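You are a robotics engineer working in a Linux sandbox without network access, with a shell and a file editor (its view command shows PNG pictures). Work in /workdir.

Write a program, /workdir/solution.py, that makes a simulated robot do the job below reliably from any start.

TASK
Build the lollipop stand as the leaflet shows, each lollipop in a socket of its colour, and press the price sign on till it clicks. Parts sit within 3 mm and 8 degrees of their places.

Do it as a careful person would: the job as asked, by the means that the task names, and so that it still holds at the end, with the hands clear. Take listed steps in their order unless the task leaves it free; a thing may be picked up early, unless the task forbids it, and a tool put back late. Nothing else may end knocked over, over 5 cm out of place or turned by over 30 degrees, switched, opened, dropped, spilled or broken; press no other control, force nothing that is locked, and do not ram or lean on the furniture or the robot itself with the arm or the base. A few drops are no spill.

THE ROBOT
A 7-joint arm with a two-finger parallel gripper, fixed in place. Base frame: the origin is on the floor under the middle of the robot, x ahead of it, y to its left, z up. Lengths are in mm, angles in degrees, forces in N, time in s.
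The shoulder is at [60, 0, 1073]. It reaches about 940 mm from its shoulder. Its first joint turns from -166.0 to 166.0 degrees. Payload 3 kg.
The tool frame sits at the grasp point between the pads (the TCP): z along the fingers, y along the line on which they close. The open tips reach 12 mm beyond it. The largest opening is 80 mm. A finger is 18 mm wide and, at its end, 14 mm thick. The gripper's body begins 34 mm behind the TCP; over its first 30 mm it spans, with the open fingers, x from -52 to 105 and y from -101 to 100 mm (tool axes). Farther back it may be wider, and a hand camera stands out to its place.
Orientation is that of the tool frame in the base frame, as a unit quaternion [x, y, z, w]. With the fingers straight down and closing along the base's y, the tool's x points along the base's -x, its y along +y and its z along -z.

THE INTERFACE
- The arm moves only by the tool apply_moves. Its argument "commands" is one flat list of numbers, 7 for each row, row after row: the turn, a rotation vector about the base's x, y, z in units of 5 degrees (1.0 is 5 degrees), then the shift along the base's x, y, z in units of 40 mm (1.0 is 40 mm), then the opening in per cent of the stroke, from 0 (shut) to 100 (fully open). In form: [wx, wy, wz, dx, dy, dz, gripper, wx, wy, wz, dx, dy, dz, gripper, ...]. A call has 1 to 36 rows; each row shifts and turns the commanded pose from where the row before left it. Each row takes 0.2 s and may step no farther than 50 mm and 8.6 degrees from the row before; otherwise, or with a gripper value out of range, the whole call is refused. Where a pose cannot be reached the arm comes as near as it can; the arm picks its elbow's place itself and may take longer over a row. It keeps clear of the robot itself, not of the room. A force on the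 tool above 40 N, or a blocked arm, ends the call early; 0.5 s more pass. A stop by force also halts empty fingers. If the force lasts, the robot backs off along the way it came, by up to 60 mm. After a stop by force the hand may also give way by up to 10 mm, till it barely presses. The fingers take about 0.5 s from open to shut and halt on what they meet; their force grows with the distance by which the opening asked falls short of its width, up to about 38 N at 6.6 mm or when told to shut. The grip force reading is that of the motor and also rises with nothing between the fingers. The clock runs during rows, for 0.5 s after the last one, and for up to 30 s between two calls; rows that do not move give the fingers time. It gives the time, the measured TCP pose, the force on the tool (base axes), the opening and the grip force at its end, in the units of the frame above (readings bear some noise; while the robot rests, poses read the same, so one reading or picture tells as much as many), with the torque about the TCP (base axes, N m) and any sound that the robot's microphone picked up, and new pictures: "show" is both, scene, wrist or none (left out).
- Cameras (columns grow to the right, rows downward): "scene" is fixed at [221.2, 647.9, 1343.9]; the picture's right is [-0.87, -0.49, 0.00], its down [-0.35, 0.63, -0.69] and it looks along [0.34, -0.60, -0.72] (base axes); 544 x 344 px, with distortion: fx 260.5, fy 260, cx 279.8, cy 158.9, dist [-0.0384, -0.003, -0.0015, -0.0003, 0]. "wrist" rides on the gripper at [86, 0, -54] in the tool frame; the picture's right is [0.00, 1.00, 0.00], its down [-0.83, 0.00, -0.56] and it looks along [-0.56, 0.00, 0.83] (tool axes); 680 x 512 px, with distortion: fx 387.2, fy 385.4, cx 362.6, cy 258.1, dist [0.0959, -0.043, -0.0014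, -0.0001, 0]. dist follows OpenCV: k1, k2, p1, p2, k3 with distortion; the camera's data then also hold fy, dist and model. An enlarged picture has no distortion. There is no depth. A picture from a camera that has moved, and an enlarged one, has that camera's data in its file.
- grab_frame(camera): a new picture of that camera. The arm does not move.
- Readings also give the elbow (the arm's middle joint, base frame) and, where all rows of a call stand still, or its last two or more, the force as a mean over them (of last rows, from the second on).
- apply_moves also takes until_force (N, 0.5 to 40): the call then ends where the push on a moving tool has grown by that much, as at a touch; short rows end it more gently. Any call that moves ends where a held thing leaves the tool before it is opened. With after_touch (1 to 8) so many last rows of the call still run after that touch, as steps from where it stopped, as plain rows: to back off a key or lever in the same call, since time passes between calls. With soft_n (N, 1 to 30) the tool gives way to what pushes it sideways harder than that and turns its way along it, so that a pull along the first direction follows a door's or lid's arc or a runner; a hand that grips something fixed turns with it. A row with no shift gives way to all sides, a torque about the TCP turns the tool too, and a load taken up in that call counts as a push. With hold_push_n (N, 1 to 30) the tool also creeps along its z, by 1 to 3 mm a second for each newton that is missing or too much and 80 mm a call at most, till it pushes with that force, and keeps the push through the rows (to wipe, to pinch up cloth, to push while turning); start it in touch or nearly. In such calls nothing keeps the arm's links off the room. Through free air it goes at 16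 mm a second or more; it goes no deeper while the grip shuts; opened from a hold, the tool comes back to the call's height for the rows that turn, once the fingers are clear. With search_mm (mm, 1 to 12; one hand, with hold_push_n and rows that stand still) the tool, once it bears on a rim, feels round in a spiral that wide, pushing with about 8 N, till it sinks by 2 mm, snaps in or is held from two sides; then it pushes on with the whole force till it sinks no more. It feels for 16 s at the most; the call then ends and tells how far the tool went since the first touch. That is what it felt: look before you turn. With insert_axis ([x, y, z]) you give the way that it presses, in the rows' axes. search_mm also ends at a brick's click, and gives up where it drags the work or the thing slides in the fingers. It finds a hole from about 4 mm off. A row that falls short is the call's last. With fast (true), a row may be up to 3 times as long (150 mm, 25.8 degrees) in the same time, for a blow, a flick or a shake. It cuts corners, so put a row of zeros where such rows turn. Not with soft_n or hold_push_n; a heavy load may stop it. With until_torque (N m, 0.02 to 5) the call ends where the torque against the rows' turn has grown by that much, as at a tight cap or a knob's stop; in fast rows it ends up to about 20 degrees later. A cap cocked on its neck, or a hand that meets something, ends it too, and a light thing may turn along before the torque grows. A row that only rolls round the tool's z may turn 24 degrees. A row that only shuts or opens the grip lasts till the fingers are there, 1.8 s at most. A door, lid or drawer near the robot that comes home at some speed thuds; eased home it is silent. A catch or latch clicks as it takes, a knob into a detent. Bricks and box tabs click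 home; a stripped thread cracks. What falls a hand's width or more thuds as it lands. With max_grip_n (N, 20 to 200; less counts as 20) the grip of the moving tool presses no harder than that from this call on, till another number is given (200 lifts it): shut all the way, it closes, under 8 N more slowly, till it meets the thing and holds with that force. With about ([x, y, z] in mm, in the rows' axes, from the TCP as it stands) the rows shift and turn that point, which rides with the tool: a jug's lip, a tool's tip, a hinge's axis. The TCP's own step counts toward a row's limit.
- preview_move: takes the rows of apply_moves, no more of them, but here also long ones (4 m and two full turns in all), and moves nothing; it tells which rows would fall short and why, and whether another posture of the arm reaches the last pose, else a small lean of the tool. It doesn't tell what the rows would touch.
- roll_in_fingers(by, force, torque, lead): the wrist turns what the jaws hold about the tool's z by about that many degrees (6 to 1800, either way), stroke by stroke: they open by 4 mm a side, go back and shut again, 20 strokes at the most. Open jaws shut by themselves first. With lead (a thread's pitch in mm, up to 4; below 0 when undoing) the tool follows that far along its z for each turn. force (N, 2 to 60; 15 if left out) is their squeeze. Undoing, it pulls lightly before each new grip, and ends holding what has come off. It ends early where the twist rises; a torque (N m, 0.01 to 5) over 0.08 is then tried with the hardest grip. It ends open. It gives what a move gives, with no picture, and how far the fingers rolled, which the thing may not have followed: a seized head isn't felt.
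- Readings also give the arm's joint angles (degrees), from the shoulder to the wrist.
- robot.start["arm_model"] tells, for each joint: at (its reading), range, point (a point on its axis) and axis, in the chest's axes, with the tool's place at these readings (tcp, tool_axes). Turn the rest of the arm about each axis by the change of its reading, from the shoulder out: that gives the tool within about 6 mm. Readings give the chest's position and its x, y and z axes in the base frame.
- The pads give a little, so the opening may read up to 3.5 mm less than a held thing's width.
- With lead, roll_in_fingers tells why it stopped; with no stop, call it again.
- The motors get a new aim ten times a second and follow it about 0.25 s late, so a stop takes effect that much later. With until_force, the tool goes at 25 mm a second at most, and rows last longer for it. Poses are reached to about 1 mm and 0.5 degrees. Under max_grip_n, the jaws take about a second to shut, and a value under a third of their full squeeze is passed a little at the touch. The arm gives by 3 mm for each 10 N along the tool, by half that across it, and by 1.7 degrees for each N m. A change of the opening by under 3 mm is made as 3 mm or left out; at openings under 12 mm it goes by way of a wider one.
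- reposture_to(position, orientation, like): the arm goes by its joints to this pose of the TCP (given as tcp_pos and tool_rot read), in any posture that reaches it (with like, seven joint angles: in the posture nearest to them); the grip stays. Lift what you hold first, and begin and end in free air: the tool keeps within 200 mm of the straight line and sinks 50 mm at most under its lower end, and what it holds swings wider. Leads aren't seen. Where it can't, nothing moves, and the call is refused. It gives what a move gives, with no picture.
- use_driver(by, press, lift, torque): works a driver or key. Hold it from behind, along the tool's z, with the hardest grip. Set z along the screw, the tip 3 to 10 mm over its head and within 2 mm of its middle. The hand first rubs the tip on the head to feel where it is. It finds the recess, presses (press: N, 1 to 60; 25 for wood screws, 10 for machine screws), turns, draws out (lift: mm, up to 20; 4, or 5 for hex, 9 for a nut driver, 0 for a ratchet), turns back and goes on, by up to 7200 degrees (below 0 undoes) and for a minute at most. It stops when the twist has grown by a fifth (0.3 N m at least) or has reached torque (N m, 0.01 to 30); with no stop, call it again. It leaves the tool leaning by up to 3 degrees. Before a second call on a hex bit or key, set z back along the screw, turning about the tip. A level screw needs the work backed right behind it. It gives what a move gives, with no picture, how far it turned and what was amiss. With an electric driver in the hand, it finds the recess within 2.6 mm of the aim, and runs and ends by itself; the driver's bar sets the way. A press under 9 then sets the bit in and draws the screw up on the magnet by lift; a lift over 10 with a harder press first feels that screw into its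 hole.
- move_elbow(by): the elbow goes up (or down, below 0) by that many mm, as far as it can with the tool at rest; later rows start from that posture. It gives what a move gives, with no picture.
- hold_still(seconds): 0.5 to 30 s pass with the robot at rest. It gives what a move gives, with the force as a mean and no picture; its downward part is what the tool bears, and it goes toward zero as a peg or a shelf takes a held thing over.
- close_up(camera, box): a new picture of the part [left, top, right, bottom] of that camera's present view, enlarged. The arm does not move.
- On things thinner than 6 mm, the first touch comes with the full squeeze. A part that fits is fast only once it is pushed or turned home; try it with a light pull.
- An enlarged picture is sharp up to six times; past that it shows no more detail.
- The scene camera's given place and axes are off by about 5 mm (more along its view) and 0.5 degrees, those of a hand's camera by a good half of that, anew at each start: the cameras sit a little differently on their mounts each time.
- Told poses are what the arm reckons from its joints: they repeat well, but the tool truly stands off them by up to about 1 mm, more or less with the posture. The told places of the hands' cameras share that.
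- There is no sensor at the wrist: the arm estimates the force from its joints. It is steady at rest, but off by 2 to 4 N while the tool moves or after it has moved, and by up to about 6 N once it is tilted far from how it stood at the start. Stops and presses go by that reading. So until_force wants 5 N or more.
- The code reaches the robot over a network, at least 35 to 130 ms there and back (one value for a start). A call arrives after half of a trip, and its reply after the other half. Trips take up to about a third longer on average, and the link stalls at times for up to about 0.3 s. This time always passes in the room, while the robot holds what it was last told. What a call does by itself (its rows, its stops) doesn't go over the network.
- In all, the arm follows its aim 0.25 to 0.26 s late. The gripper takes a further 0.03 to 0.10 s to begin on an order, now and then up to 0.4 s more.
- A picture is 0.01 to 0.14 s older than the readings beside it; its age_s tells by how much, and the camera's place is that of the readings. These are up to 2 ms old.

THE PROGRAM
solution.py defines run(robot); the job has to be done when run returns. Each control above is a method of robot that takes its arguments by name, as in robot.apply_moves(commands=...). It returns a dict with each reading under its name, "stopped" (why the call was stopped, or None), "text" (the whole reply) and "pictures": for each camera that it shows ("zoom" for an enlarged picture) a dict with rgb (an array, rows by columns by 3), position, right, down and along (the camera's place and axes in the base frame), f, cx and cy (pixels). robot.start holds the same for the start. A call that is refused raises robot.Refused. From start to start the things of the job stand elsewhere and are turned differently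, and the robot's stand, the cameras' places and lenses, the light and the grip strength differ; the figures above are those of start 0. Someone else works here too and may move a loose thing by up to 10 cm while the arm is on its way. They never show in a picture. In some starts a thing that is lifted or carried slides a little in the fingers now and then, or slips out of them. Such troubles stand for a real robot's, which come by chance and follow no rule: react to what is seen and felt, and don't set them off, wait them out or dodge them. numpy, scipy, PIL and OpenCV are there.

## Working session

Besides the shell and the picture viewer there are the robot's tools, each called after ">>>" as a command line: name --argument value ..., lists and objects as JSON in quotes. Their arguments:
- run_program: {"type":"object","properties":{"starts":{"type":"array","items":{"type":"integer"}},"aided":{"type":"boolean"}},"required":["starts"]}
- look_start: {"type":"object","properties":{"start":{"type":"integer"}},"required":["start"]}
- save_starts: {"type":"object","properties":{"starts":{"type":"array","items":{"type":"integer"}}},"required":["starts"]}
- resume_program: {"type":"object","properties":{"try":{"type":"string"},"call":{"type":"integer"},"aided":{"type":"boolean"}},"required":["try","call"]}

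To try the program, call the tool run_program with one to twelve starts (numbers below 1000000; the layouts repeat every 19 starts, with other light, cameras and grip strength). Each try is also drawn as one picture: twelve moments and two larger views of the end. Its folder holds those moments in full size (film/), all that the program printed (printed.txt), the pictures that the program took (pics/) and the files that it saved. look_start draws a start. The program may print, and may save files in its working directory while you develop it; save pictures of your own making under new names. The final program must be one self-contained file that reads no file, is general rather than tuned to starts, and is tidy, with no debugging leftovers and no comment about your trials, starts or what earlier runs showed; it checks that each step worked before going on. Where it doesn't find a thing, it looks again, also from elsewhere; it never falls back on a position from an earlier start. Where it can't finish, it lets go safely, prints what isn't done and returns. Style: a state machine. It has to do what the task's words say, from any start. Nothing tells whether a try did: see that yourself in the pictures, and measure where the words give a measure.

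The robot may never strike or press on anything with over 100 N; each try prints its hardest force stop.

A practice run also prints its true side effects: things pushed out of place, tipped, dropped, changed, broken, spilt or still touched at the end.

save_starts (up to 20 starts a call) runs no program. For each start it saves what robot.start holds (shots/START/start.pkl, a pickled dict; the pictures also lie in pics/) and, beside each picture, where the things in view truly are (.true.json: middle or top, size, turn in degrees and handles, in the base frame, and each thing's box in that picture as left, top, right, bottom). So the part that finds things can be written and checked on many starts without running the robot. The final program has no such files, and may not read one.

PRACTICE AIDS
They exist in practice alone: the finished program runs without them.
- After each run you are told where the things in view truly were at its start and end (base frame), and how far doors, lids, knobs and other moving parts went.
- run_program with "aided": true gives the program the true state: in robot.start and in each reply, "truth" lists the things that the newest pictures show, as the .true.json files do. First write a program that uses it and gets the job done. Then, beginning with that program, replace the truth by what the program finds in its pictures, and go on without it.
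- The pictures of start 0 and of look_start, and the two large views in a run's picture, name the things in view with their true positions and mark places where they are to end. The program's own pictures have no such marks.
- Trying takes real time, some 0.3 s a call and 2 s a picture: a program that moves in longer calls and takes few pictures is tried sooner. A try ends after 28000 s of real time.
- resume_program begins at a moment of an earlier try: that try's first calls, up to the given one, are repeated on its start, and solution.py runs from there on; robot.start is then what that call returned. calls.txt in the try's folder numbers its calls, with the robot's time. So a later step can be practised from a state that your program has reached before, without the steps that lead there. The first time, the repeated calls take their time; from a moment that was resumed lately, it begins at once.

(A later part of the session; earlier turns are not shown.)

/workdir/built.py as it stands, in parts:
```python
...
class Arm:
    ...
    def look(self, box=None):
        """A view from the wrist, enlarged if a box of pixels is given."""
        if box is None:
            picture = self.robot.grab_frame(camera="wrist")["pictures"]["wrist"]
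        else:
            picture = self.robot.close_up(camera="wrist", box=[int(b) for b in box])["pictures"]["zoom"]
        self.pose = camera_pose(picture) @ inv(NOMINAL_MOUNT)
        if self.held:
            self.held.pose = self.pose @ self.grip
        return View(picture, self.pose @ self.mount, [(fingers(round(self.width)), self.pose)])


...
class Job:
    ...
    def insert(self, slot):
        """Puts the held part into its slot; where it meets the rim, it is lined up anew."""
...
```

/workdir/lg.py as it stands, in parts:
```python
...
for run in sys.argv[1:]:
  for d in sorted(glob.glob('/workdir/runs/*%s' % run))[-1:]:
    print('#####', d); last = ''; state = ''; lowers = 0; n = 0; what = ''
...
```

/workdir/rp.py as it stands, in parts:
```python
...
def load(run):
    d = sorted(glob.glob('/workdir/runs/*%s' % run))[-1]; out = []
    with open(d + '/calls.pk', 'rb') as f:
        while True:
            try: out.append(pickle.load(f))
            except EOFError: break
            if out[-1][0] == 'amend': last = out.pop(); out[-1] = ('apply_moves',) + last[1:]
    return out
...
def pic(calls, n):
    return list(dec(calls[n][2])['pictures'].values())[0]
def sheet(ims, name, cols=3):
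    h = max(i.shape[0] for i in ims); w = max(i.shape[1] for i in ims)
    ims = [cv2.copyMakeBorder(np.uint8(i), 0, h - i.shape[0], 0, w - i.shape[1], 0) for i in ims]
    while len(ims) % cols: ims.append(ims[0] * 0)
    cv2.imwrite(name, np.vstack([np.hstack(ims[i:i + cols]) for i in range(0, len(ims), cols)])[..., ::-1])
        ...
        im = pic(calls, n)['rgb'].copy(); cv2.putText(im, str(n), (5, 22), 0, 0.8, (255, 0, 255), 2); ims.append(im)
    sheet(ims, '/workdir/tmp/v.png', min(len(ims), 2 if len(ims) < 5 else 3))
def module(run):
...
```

>>> run_program --starts '[46,47,49,51,52,53,54,44]'

```text
start 46: the program ran to its end; ended at 567 s after 415 calls; force stops 0; side effects: none; picture: runs/024_start46/film.png
truly, at the start (base frame, mm): lollipop stand foot middle [652.0, 341.0, 843.0], turned -98.0 degrees; large socket wheel middle [910.0, 161.0, 757.0], turned -107.0 degrees; square spacer middle [552.0, 197.0, 762.0], turned 118.0 degrees; small socket wheel middle [751.0, 5.0, 757.0], turned -124.0 degrees; strawberry lollipop middle [473.0, 444.0, 790.0], turned 148.0 degrees; apple lollipop middle [453.0, 318.0, 790.0], turned 148.0 degrees; strawberry lollipop middle [459.0, 520.0, 790.0], turned 148.0 degrees; apple lollipop middle [442.0, 394.0, 790.0], turned 148.0 degrees; strawberry lollipop middle [367.0, 373.0, 790.0], turned 148.0 degrees; apple lollipop middle [546.0, 465.0, 790.0], turned 148.0 degrees; strawberry lollipop middle [486.0, 369.0, 790.0], turned 148.0 degrees; apple lollipop middle [429.0, 473.0, 790.0], turned 148.0 degrees; mango lollipop middle [409.0, 346.0, 790.0], turned 148.0 degrees; mango lollipop middle [504.0, 493.0, 790.0], turned 148.0 degrees; mango lollipop middle [398.0, 422.0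, 790.0], turned 148.0 degrees; mango lollipop middle [517.0, 416.0, 790.0], turned 148.0 degrees
truly, at the end (base frame, mm): lollipop stand foot middle [636.0, 359.0, 843.0], turned -97.0 degrees; large socket wheel middle [636.0, 359.0, 779.0], turned -7.0 degrees; small socket wheel middle [637.0, 359.0, 859.0], turned 172.0 degrees; strawberry lollipop middle [629.0, 287.0, 811.0], turned 78.0 degrees; apple lollipop middle [693.0, 403.0, 811.0], turned 123.0 degrees; strawberry lollipop middle [566.0, 369.0, 811.0], turned -145.0 degrees; strawberry lollipop middle [706.0, 349.0, 811.0], turned 169.0 degrees; apple lollipop middle [578.0, 314.0, 811.0], turned 106.0 degrees; strawberry lollipop middle [647.0, 431.0, 811.0], turned -112.0 degrees; apple lollipop middle [594.0, 417.0, 811.0], turned -128.0 degrees; mango lollipop middle [674.0, 356.0, 891.0], turned 97.0 degrees; mango lollipop middle [598.0, 364.0, 891.0], turned 62.0 degrees; mango lollipop middle [640.0, 397.0, 891.0], turned -175.0 degrees; mango lollipop middle [631.0, 323.0, 891.0], turned -116.0 degrees; price sign middle [636.0, 359.0, 968.0], turned 172.0 degrees; leaflet middle [819.0, 548.0, 873.0], turned -16.0 degrees
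The stand is built; its sign clicked.
setbacks 0 real 953 cpu 38

start 47: the program ran to its end; ended at 592 s after 432 calls; force stops 0; side effects: none; picture: runs/024_start47/film.png
truly, at the start (base frame, mm): lollipop stand foot middle [619.0, 128.0, 843.0], turned 145.0 degrees; large socket wheel middle [889.0, -15.0, 757.0], turned -134.0 degrees; square spacer middle [744.0, 32.0, 762.0], turned -117.0 degrees; small socket wheel middle [799.0, -173.0, 757.0], turned 170.0 degrees; strawberry lollipop middle [538.0, 317.0, 790.0], turned 131.0 degrees; apple lollipop middle [483.0, 201.0, 790.0], turned 131.0 degrees; strawberry lollipop middle [547.0, 394.0, 790.0], turned 131.0 degrees; apple lollipop middle [494.0, 278.0, 790.0], turned 131.0 degrees; strawberry lollipop middle [416.0, 279.0, 790.0], turned 131.0 degrees; apple lollipop middle [614.0, 316.0, 790.0], turned 131.0 degrees; strawberry lollipop middle [529.0, 241.0, 790.0], turned 131.0 degrees; apple lollipop middle [504.0, 358.0, 790.0], turned 131.0 degrees; mango lollipop middle [449.0, 241.0, 790.0], turned 131.0 degrees; mango lollipop middle [581.0, 355.0, 790.0], turned 131.0 degrees; mango lollipop middle [460.0, 318.0, 790.0], turned 131.0 degrees; mango lollipop middle [572.0, 278.0, 790.0], turned 131.0 degrees
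truly, at the end (base frame, mm): lollipop stand foot middle [619.0, 128.0, 843.0], turned 145.0 degrees; large socket wheel middle [619.0, 129.0, 779.0], turned -36.0 degrees; small socket wheel middle [619.0, 128.0, 859.0], turned -36.0 degrees; strawberry lollipop middle [560.0, 172.0, 811.0], turned 47.0 degrees; apple lollipop middle [690.0, 138.0, 811.0], turned 91.0 degrees; strawberry lollipop middle [577.0, 71.0, 811.0], turned 43.0 degrees; apple lollipop middle [606.0, 201.0, 811.0], turned 175.0 degrees; strawberry lollipop middle [660.0, 188.0, 811.0], turned 136.0 degrees; apple lollipop middle [546.0, 117.0, 811.0], turned 77.0 degrees; strawberry lollipop middle [677.0, 86.0, 811.0], turned 128.0 degrees; apple lollipop middle [629.0, 59.0, 811.0], turned 112.0 degrees; mango lollipop middle [642.0, 159.0, 891.0], turned 99.0 degrees; mango lollipop middle [598.0, 98.0, 891.0], turned 124.0 degrees; mango lollipop middle [650.0, 105.0, 891.0], turned -141.0 degrees; mango lollipop middle [586.0, 151.0, 891.0], turned 167.0 degrees; price sign middle [943.0, 70.0, 752.0], turned 88.0 degrees
DROP price sign from 331 at 55
Setback in CARRY: the price sign slipped out of the fingers
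DROP spacer from 184 at 254
Setback in PICK: the spacer slipped out of the fingers
DROP small wheel from 330 at 289
Setback in CARRY: the small wheel slipped out of the fingers
DROP price sign from 330 at 409
Setback in PICK: the price sign slipped out of the fingers
DROP price sign from 331 at 423
Setback in CARRY: the price sign slipped out of the fingers
Can't go on: no room or reach for the price sign
Not done: mount a price sign, press the sign on
setbacks 5 real 932 cpu 42

start 49: the program ran to its end; ended at 493 s after 337 calls; force stops 0; side effects: lolly wheel small on the floor; lolly wheel small was dropped, not set down; picture: runs/024_start49/film.png
truly, at the start (base frame, mm): lollipop stand foot middle [379.0, 516.0, 843.0], turned -141.0 degrees; large socket wheel middle [637.0, 570.0, 757.0], turned 34.0 degrees; square spacer middle [499.0, 396.0, 762.0], turned 137.0 degrees; small socket wheel middle [639.0, 341.0, 757.0], turned -48.0 degrees; strawberry lollipop middle [176.0, 639.0, 790.0], turned 170.0 degrees; apple lollipop middle [206.0, 514.0, 790.0], turned 170.0 degrees; strawberry lollipop middle [135.0, 704.0, 790.0], turned 170.0 degrees; apple lollipop middle [166.0, 581.0, 790.0], turned 170.0 degrees; strawberry lollipop middle [105.0, 533.0, 790.0], turned 170.0 degrees; apple lollipop middle [236.0, 686.0, 790.0], turned 170.0 degrees; strawberry lollipop middle [217.0, 574.0, 790.0], turned 170.0 degrees; apple lollipop middle [124.0, 649.0, 790.0], turned 170.0 degrees; mango lollipop middle [154.0, 523.0, 790.0], turned 170.0 degrees; mango lollipop middle [186.0, 695.0, 790.0], turned 170.0 degrees; mango lollipop middle [115.0, 590.0, 790.0], turned 170.0 degrees; mango lollipop middle [228.0,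 629.0, 790.0], turned 170.0 degrees
truly, at the end (base frame, mm): lollipop stand foot middle [379.0, 516.0, 843.0], turned -141.0 degrees; large socket wheel middle [379.0, 516.0, 779.0], turned 38.0 degrees; square spacer middle [378.0, 516.0, 819.0], turned 129.0 degrees; strawberry lollipop middle [424.0, 459.0, 811.0], turned 143.0 degrees; apple lollipop middle [388.0, 587.0, 811.0], turned -90.0 degrees; strawberry lollipop middle [321.0, 472.0, 811.0], turned 117.0 degrees; apple lollipop middle [450.0, 506.0, 811.0], turned -93.0 degrees; strawberry lollipop middle [437.0, 560.0, 811.0], turned 137.0 degrees; apple lollipop middle [371.0, 445.0, 811.0], turned 85.0 degrees; strawberry lollipop middle [335.0, 571.0, 811.0], turned -127.0 degrees; apple lollipop middle [308.0, 523.0, 811.0], turned -81.0 degrees; mango lollipop middle [154.0, 523.0, 790.0], turned 170.0 degrees; mango lollipop middle [186.0, 695.0, 790.0], turned 170.0 degrees; mango lollipop middle [115.0, 590.0, 790.0], turned 170.0 degrees; mango lollipop middle [228.0, 629.0, 790.0], turned 170.0 degrees; price sign middle [176.0, 419.0, 752.0], turned 171.0 degrees
DROP small wheel from 173 at 243
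Setback in PICK: the small wheel slipped out of the fingers
DROP small wheel from 331 at 257
Setback in CARRY: the small wheel slipped out of the fingers
DROP small wheel from 331 at 272
Setback in CARRY: the small wheel slipped out of the fingers
DROP small wheel from 291 at 285
Setback in PICK: the small wheel slipped out of the fingers
DROP small wheel from 331 at 300
Setback in CARRY: the small wheel slipped out of the fingers
Can't go on: not found: small wheel
Not done: mount a small wheel, mount a yellow lollipop, mount a yellow lollipop, mount a yellow lollipop, mount a yellow lollipop, mount a price sign, press the sign on
setbacks 5 real 768 cpu 38

start 51: the program ran to its end; ended at 468 s after 309 calls; force stops 0; side effects: none; picture: runs/024_start51/film.png
truly, at the start (base frame, mm): lollipop stand foot middle [619.0, 548.0, 843.0], turned -111.0 degrees; large socket wheel middle [825.0, 449.0, 757.0], turned 16.0 degrees; square spacer middle [708.0, 285.0, 762.0], turned -44.0 degrees; small socket wheel middle [831.0, 244.0, 757.0], turned -86.0 degrees; strawberry lollipop middle [418.0, 505.0, 790.0], turned 174.0 degrees; apple lollipop middle [456.0, 383.0, 790.0], turned 174.0 degrees; strawberry lollipop middle [373.0, 568.0, 790.0], turned 174.0 degrees; apple lollipop middle [412.0, 447.0, 790.0], turned 174.0 degrees; strawberry lollipop middle [354.0, 395.0, 790.0], turned 174.0 degrees; apple lollipop middle [475.0, 556.0, 790.0], turned 174.0 degrees; strawberry lollipop middle [463.0, 443.0, 790.0], turned 174.0 degrees; apple lollipop middle [366.0, 512.0, 790.0], turned 174.0 degrees; mango lollipop middle [404.0, 389.0, 790.0], turned 174.0 degrees; mango lollipop middle [425.0, 562.0, 790.0], turned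 174.0 degrees; mango lollipop middle [360.0, 453.0, 790.0], turned 174.0 degrees; mango lollipop middle [470.0, 499.0, 790.0], turned 174.0 degrees
truly, at the end (base frame, mm): lollipop stand foot middle [588.0, 506.0, 843.0], turned 38.0 degrees; large socket wheel middle [588.0, 506.0, 779.0], turned -51.0 degrees; square spacer middle [589.0, 506.0, 819.0], turned -52.0 degrees; small socket wheel middle [801.0, 624.0, 757.0], turned -1.0 degrees; strawberry lollipop middle [643.0, 553.0, 811.0], turned -156.0 degrees; apple lollipop middle [579.0, 436.0, 811.0], turned 99.0 degrees; strawberry lollipop middle [531.0, 460.0, 811.0], turned 119.0 degrees; apple lollipop middle [598.0, 578.0, 811.0], turned 9.0 degrees; strawberry lollipop middle [541.0, 563.0, 811.0], turned -66.0 degrees; apple lollipop middle [515.0, 515.0, 811.0], turned 61.0 degrees; strawberry lollipop middle [631.0, 450.0, 811.0], turned -97.0 degrees; apple lollipop middle [658.0, 498.0, 811.0], turned -78.0 degrees; mango lollipop middle [403.0, 388.0, 790.0], turned 174.0 degrees; mango lollipop middle [423.0, 561.0, 790.0], turned 174.0 degrees; mango lollipop middle [360.0, 452.0, 790.0], turned 174.0 degrees; mango lollipop middle [469.0, 499.0, 790.0], turned 174.0 degrees
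DROP small wheel from 331 at 276
Setback in CARRY: the small wheel slipped out of the fingers
Setback in PICK: the small wheel slipped out of the fingers
DROP small wheel from 331 at 303
Setback in CARRY: the small wheel slipped out of the fingers
Can't go on: no room or reach for the small wheel
Not done: mount a small wheel, mount a yellow lollipop, mount a yellow lollipop, mount a yellow lollipop, mount a yellow lollipop, mount a price sign, press the sign on
setbacks 3 real 775 cpu 46

start 52: the program ran to its end; ended at 601 s after 406 calls; force stops 0; side effects: lolly sign on the floor; picture: runs/024_start52/film.png
truly, at the start (base frame, mm): lollipop stand foot middle [328.0, 450.0, 843.0], turned -132.0 degrees; large socket wheel middle [567.0, 365.0, 757.0], turned -9.0 degrees; square spacer middle [311.0, 304.0, 762.0], turned 9.0 degrees; small socket wheel middle [513.0, 181.0, 757.0], turned -39.0 degrees; strawberry lollipop middle [171.0, 654.0, 790.0], turned 154.0 degrees; apple lollipop middle [166.0, 526.0, 790.0], turned 154.0 degrees; strawberry lollipop middle [149.0, 728.0, 790.0], turned 155.0 degrees; apple lollipop middle [146.0, 601.0, 790.0], turned 155.0 degrees; strawberry lollipop middle [74.0, 571.0, 790.0], turned 155.0 degrees; apple lollipop middle [241.0, 683.0, 790.0], turned 154.0 degrees; strawberry lollipop middle [193.0, 581.0, 790.0], turned 154.0 degrees; apple lollipop middle [124.0, 678.0, 790.0], turned 154.0 degrees; mango lollipop middle [119.0, 549.0, 790.0], turned 154.0 degrees; mango lollipop middle [196.0, 706.0, 790.0], turned 155.0 degrees; mango lollipop middle [99.0, 624.0, 790.0], turned 154.0 degrees; mango lollipop middle [218.0, 631.0, 790.0], turned 154.0 degrees
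truly, at the end (base frame, mm): lollipop stand foot middle [328.0, 450.0, 843.0], turned -132.0 degrees; large socket wheel middle [328.0, 450.0, 779.0], turned -42.0 degrees; square spacer middle [328.0, 450.0, 819.0], turned -42.0 degrees; small socket wheel middle [328.0, 450.0, 859.0], turned 49.0 degrees; strawberry lollipop middle [381.0, 404.0, 811.0], turned 143.0 degrees; apple lollipop middle [323.0, 524.0, 811.0], turned 171.0 degrees; strawberry lollipop middle [278.0, 396.0, 811.0], turned 53.0 degrees; apple lollipop middle [400.0, 456.0, 811.0], turned 104.0 degrees; strawberry lollipop middle [376.0, 506.0, 811.0], turned 123.0 degrees; apple lollipop middle [333.0, 380.0, 811.0], turned 95.0 degrees; strawberry lollipop middle [274.0, 500.0, 811.0], turned 64.0 degrees; apple lollipop middle [257.0, 447.0, 811.0], turned 119.0 degrees; mango lollipop middle [354.0, 480.0, 891.0], turned 123.0 degrees; mango lollipop middle [301.0, 423.0, 891.0], turned 143.0 degrees; mango lollipop middle [300.0, 477.0, 891.0], turned -7.0 degrees; mango lollipop middle [358.0, 424.0, 891.0], turned 154.0 degrees
DROP spacer from 149 at 225
Setback in PICK: the spacer slipped out of the fingers
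DROP small wheel from 330 at 260
Setback in CARRY: the small wheel slipped out of the fingers
DROP price sign from 330 at 381
Setback in CARRY: the price sign slipped out of the fingers
Can't go on: no room or reach for the price sign
Not done: mount a price sign, press the sign on
setbacks 3 real 947 cpu 47

start 53: the program ran to its end; ended at 767 s after 511 calls; force stops 0; side effects: none; picture: runs/024_start53/film.png
truly, at the start (base frame, mm): lollipop stand foot middle [510.0, 582.0, 843.0], turned -22.0 degrees; large socket wheel middle [652.0, 390.0, 757.0], turned 147.0 degrees; square spacer middle [558.0, 265.0, 762.0], turned -88.0 degrees; small socket wheel middle [690.0, 182.0, 757.0], turned 60.0 degrees; strawberry lollipop middle [318.0, 654.0, 790.0], turned 136.0 degrees; apple lollipop middle [273.0, 534.0, 790.0], turned 136.0 degrees; strawberry lollipop middle [320.0, 731.0, 790.0], turned 136.0 degrees; apple lollipop middle [277.0, 612.0, 790.0], turned 136.0 degrees; strawberry lollipop middle [200.0, 606.0, 790.0], turned 136.0 degrees; apple lollipop middle [394.0, 660.0, 790.0], turned 136.0 degrees; strawberry lollipop middle [315.0, 578.0, 790.0], turned 136.0 degrees; apple lollipop middle [281.0, 692.0, 790.0], turned 136.0 degrees; mango lollipop middle [235.0, 570.0, 790.0], turned 136.0 degrees; mango lollipop middle [358.0, 695.0, 790.0], turned 136.0 degrees; mango lollipop middle [240.0, 648.0, 790.0], turned 136.0 degrees; mango lollipop middle [355.0, 618.0, 790.0], turned 136.0 degrees
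truly, at the end (base frame, mm): lollipop stand foot middle [469.0, 541.0, 843.0], turned -22.0 degrees; large socket wheel middle [469.0, 541.0, 779.0], turned -112.0 degrees; square spacer middle [469.0, 541.0, 819.0], turned -111.0 degrees; small socket wheel middle [469.0, 541.0, 859.0], turned -22.0 degrees; strawberry lollipop middle [404.0, 568.0, 811.0], turned 69.0 degrees; apple lollipop middle [537.0, 570.0, 811.0], turned 158.0 degrees; strawberry lollipop middle [441.0, 473.0, 811.0], turned 46.0 degrees; apple lollipop middle [442.0, 609.0, 811.0], turned -155.0 degrees; strawberry lollipop middle [495.0, 609.0, 811.0], turned 161.0 degrees; apple lollipop middle [404.0, 514.0, 811.0], turned 111.0 degrees; strawberry lollipop middle [538.0, 514.0, 811.0], turned 173.0 degrees; apple lollipop middle [497.0, 477.0, 811.0], turned 128.0 degrees; mango lollipop middle [483.0, 578.0, 891.0], turned 130.0 degrees; mango lollipop middle [453.0, 505.0, 891.0], turned 107.0 degrees; mango lollipop middle [504.0, 525.0, 891.0], turned 165.0 degrees; mango lollipop middle [433.0, 554.0, 891.0], turned 161.0 degrees
DROP price sign from 330 at 70
Setback in CARRY: the price sign slipped out of the fingers
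DROP price sign from 252 at 83
Setback in PICK: the price sign slipped out of the fingers
DROP small wheel from 290 at 286
Setback in PICK: the small wheel slipped out of the fingers
DROP small wheel from 250 at 299
Setback in PICK: the small wheel slipped out of the fingers
Setback in PICK: the hand fell short of its aim (stopped in row 18: the force on the tool changed by as much as was asked; the commanded pose now lies on the row's line, as far along as the tool got)
DROP small wheel from 330 at 325
Setback in CARRY: the small wheel slipped out of the fingers
Setback in PICK: the price sign slipped out of the fingers
The stand is built; its sign clicked.
setbacks 7 real 1139 cpu 49

start 54: the program ran to its end; ended at 1014 s after 614 calls; force stops 0; side effects: none; picture: runs/024_start54/film.png
truly, at the start (base frame, mm): lollipop stand foot middle [465.0, 492.0, 843.0], turned -171.0 degrees; large socket wheel middle [741.0, 533.0, 757.0], turned -113.0 degrees; square spacer middle [540.0, 706.0, 762.0], turned -140.0 degrees; small socket wheel middle [818.0, 339.0, 757.0], turned 131.0 degrees; strawberry lollipop middle [290.0, 471.0, 790.0], turned 172.0 degrees; apple lollipop middle [324.0, 348.0, 790.0], turned 172.0 degrees; strawberry lollipop middle [246.0, 535.0, 790.0], turned 172.0 degrees; apple lollipop middle [282.0, 413.0, 790.0], turned 172.0 degrees; strawberry lollipop middle [222.0, 363.0, 790.0], turned 172.0 degrees; apple lollipop middle [347.0, 520.0, 790.0], turned 172.0 degrees; strawberry lollipop middle [332.0, 408.0, 790.0], turned 172.0 degrees; apple lollipop middle [237.0, 479.0, 790.0], turned 172.0 degrees; mango lollipop middle [272.0, 355.0, 790.0], turned 172.0 degrees; mango lollipop middle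 [297.0, 528.0, 790.0], turned 172.0 degrees; mango lollipop middle [230.0, 420.0, 790.0], turned 172.0 degrees; mango lollipop middle [341.0, 464.0, 790.0], turned 172.0 degrees
truly, at the end (base frame, mm): lollipop stand foot middle [465.0, 492.0, 843.0], turned -171.0 degrees; large socket wheel middle [465.0, 492.0, 779.0], turned -81.0 degrees; small socket wheel middle [466.0, 492.0, 859.0], turned -171.0 degrees; strawberry lollipop middle [478.0, 421.0, 811.0], turned -83.0 degrees; apple lollipop middle [510.0, 551.0, 811.0], turned -114.0 degrees; strawberry lollipop middle [396.0, 481.0, 811.0], turned -175.0 degrees; apple lollipop middle [525.0, 451.0, 811.0], turned -120.0 degrees; strawberry lollipop middle [536.0, 505.0, 811.0], turned 177.0 degrees; apple lollipop middle [424.0, 435.0, 811.0], turned 35.0 degrees; strawberry lollipop middle [455.0, 565.0, 811.0], turned -92.0 degrees; apple lollipop middle [408.0, 536.0, 811.0], turned -119.0 degrees; mango lollipop middle [505.0, 498.0, 891.0], turned 114.0 degrees; mango lollipop middle [426.0, 486.0, 891.0], turned 54.0 degrees; mango lollipop middle [460.0, 531.0, 891.0], turned -150.0 degrees; mango lollipop middle [473.0, 455.0, 891.0], turned -126.0 degrees; price sign middle [372.0, 564.0, 781.0], turned 102.0 degrees
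DROP price sign from 326 at 74
Setback in CARRY: the price sign slipped out of the fingers
Setback in PICK: the red lollipop or a neighbour isn't where it was
Can't go on: no room or reach for the price sign
Not done: mount a price sign, press the sign on
setbacks 2 real 1399 cpu 172

start 44: the program ran to its end; ended at 215 s after 124 calls; force stops 0; side effects: none; picture: runs/024_start44/film.png
truly, at the start (base frame, mm): lollipop stand foot middle [357.0, 641.0, 843.0], turned 85.0 degrees; large socket wheel middle [591.0, 697.0, 757.0], turned -30.0 degrees; square spacer middle [339.0, 782.0, 762.0], turned 156.0 degrees; small socket wheel middle [757.0, 522.0, 757.0], turned 171.0 degrees; strawberry lollipop middle [194.0, 668.0, 790.0], turned 179.0 degrees; apple lollipop middle [243.0, 550.0, 790.0], turned 179.0 degrees; strawberry lollipop middle [143.0, 726.0, 790.0], turned 179.0 degrees; apple lollipop middle [193.0, 609.0, 790.0], turned 179.0 degrees; strawberry lollipop middle [141.0, 552.0, 790.0], turned 179.0 degrees; apple lollipop middle [245.0, 724.0, 790.0], turned 179.0 degrees; strawberry lollipop middle [244.0, 611.0, 790.0], turned 179.0 degrees; apple lollipop middle [141.0, 670.0, 790.0], turned 179.0 degrees; mango lollipop middle [191.0, 551.0, 790.0], turned 179.0 degrees; mango lollipop middle [195.0, 725.0, 790.0], turned 179.0 degrees; mango lollipop middle [141.0, 610.0, 790.0], turned 179.0 degrees; mango lollipop middle [246.0, 667.0, 790.0], turned 179.0 degrees
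truly, at the end (base frame, mm): lollipop stand foot middle [357.0, 641.0, 843.0], turned 85.0 degrees; large socket wheel middle [357.0, 641.0, 779.0], turned 85.0 degrees; square spacer middle [459.0, 444.0, 762.0], turned 14.0 degrees; small socket wheel middle [757.0, 522.0, 757.0], turned 171.0 degrees; strawberry lollipop middle [194.0, 668.0, 790.0], turned 179.0 degrees; apple lollipop middle [243.0, 550.0, 790.0], turned 179.0 degrees; strawberry lollipop middle [143.0, 726.0, 790.0], turned 179.0 degrees; apple lollipop middle [193.0, 609.0, 790.0], turned 179.0 degrees; strawberry lollipop middle [141.0, 552.0, 790.0], turned 179.0 degrees; apple lollipop middle [245.0, 724.0, 790.0], turned 179.0 degrees; strawberry lollipop middle [244.0, 611.0, 790.0], turned 179.0 degrees; apple lollipop middle [141.0, 670.0, 790.0], turned 179.0 degrees; mango lollipop middle [191.0, 551.0, 790.0], turned 179.0 degrees; mango lollipop middle [195.0, 725.0, 790.0], turned 179.0 degrees; mango lollipop middle [141.0, 610.0, 790.0], turned 179.0 degrees; mango lollipop middle [246.0, 667.0, 790.0], turned 179.0 degrees
Setback in CALIBRATE: the hand fell short of its aim (stopped in row 21: the arm was blocked (arm near the robot's body); the commanded pose is now the measured one)
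Setback in CARRY: the place for the large wheel is out of reach
Setback in CARRY: the place for the large wheel is out of reach
DROP price sign from 332 at 95
Setback in CARRY: the price sign slipped out of the fingers
Can't go on: not found: price sign
Not done: mount a red lollipop, mount a green lollipop, mount a red lollipop, mount a green lollipop, mount a red lollipop, mount a green lollipop, mount a red lollipop, mount a green lollipop, mount a spacer, mount a small wheel, mount a yellow lollipop, mount a yellow lollipop, mount a yellow lollipop, mount a yellow lollipop, mount a price sign, press the sign on
setbacks 4 real 315 cpu 27
```

```bash
cd /workdir && python lg.py 024_start44 024_start51 024_start53 024_start52 | cut -c1-170; cat > tmp/s1.py <<'EOF'
import sys; sys.path.insert(0,'/workdir')
from rp import *
ims=[]
for a in sys.argv[1:]:
    run,n=a.split(':'); n=int(n)
    c=load(run); ks=[i for i in range(n,len(c)) if c[i][0]=='grab_frame'][:1]
    for k in ks:
        im=pic(c,k)['rgb'].copy(); cv2.putText(im,run+' '+str(k),(5,22),0,0.8,(255,0,255),2); ims.append(cv2.resize(im,None,fx=.65,fy=.65,interpolation=cv2.INTER_AREA))
sheet(ims,'/workdir/tmp/v.png',min(3,len(ims)))
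EOF
python tmp/s1.py 024_start44:95 024_start54:74 024_start52:381 024_start47:423 024_start51:303 024_start53:306
```

```text
##### /workdir/runs/024_start44
CALIBRATE   #1 apply 4 t=0.7 -116.7 424.6 1015.3 F 0.9 0.6 -0.7 w 80.0 q 88 -12 24 140 6 51 108 stopped in row 1: the arm was blocked (arm near the robot's body); the com
CALIBRATE   #2 apply 36 t=5.4 -116.9 424.8 1089.7 F 0.3 1.3 0.4 w 80.0 q 94 -17 18 133 6 63 108 stopped in row 21: the arm was blocked (arm near the robot's body); the co
#2 CALIBRATE  !! Setback the hand fell short of its aim (stopped in row 21: the arm was blocked (arm near the robot's body); the commanded pose is now the measured one)
#36 CARRY ('large wheel', 'cost 4.8', 'slot') !! Setback the place for the large wheel is out of reach
#37 CARRY ('large wheel', 'cost 4.8', 'slot') !! Setback the place for the large wheel is out of reach
#68 ('spacer', 'cost 7.0', 'table')
#85 ('price sign', 'cost 6.8', 'table')
#94 CARRY ('price sign', 'cost 6.8', 'table') !! DROP price sign 510.3 510.0 1072.3
#94 CARRY ('price sign', 'cost 6.8', 'table') !! Setback the price sign slipped out of the fingers
#97 SEARCH
#123 SEARCH ('price sign', 'cost 6.8', 'table') !! Impasse not found: price sign
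#123 GIVE_UP
##### /workdir/runs/024_start51
#24 ('foot', 'cost 0.4', 'table')
#39 ('large wheel', 'cost 10.5', 'slot')
#188 ('foot', 'cost 0.8', 'table')
#275 CARRY ('small wheel', 'cost 7.1', 'slot') !! DROP small wheel 753.1 294.2 1071.2
#275 CARRY ('small wheel', 'cost 7.1', 'slot') !! Setback the small wheel slipped out of the fingers
#278 SEARCH
PICK ('small wheel', 'cost 6.7', 'slot')  #289 apply 4 t=438.0 761.4 281.5 792.7 F -2.5 1.3 -0.1 w 0.0 q 19 52 3 97 0 -2 -5 stopped in row 4: the held thing left the tool
#289 PICK ('small wheel', 'cost 6.7', 'slot') !! Setback the small wheel slipped out of the fingers
#291 SEARCH
#302 CARRY ('small wheel', 'cost 8.8', 'slot') !! DROP small wheel 661.9 411.2 1070.7
#302 CARRY ('small wheel', 'cost 8.8', 'slot') !! Setback the small wheel slipped out of the fingers
#305 SEARCH
#307 CHOOSE ('small wheel', 'cost 8.8', 'slot') !! Impasse no room or reach for the small wheel
#307 GIVE_UP
##### /workdir/runs/024_start53
#24 ('foot', 'cost 0.3', 'table')
#60 ('price sign', 'cost 4.6', 'table')
#69 CARRY ('price sign', 'cost 4.6', 'table') !! DROP price sign 462.5 382.0 1069.7
#69 CARRY ('price sign', 'cost 4.6', 'table') !! Setback the price sign slipped out of the fingers
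#72 SEARCH
#74 ('price sign', 'cost 4.4', 'table')
#82 PICK ('price sign', 'cost 4.4', 'table') !! DROP price sign 430.2 383.2 992.1
#82 PICK ('price sign', 'cost 4.4', 'table') !! Setback the price sign slipped out of the fingers
#85 SEARCH
#276 ('small wheel', 'cost 9.5', 'slot')
#285 PICK ('small wheel', 'cost 9.5', 'slot') !! DROP small wheel 670.4 149.1 1030.2
#285 PICK ('small wheel', 'cost 9.5', 'slot') !! Setback the small wheel slipped out of the fingers
#288 SEARCH
#290 ('small wheel', 'cost 10.1', 'slot')
#301 SEARCH
#303 ('small wheel', 'cost 9.4', 'slot')
#312 ('small wheel', 'cost 9.5', 'slot')
#314 PICK     refresh small wheel s0.15 n164 at 673.0 104.6 739.7 d -7.7 2.3 -0.1 -0.0 -0.0 2.0
#314 ('small wheel', 'cost 9.5', 'slot')
#327 SEARCH
#329 ('small wheel', 'cost 9.1', 'slot')
#436 ('price sign', 'cost 10.4', 'slot')
PICK ('price sign', 'cost 10.4', 'slot')  #445 apply 7 t=659.0 415.6 351.2 914.7 F 1.3 0.2 -0.3 w 0.0 q 44 4 3 143 -64 28 -71 stopped in row 4: the held thing left the to
#447 SEARCH
#449 ('price sign', 'cost 7.3', 'table')
##### /workdir/runs/024_start52
#224 PICK ('spacer', 'cost 4.8', 'slot') !! DROP spacer 312.1 304.1 888.8
#224 PICK ('spacer', 'cost 4.8', 'slot') !! Setback the spacer slipped out of the fingers
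#227 SEARCH
#259 CARRY ('small wheel', 'cost 7.3', 'slot') !! DROP small wheel 426.0 355.2 1070.0
#259 CARRY ('small wheel', 'cost 7.3', 'slot') !! Setback the small wheel slipped out of the fingers
#262 SEARCH
#380 CARRY ('price sign', 'cost 6.8', 'slot') !! DROP price sign 149.6 458.2 1070.2
#380 CARRY ('price sign', 'cost 6.8', 'slot') !! Setback the price sign slipped out of the fingers
#383 SEARCH
#403 GIVE_UP
```

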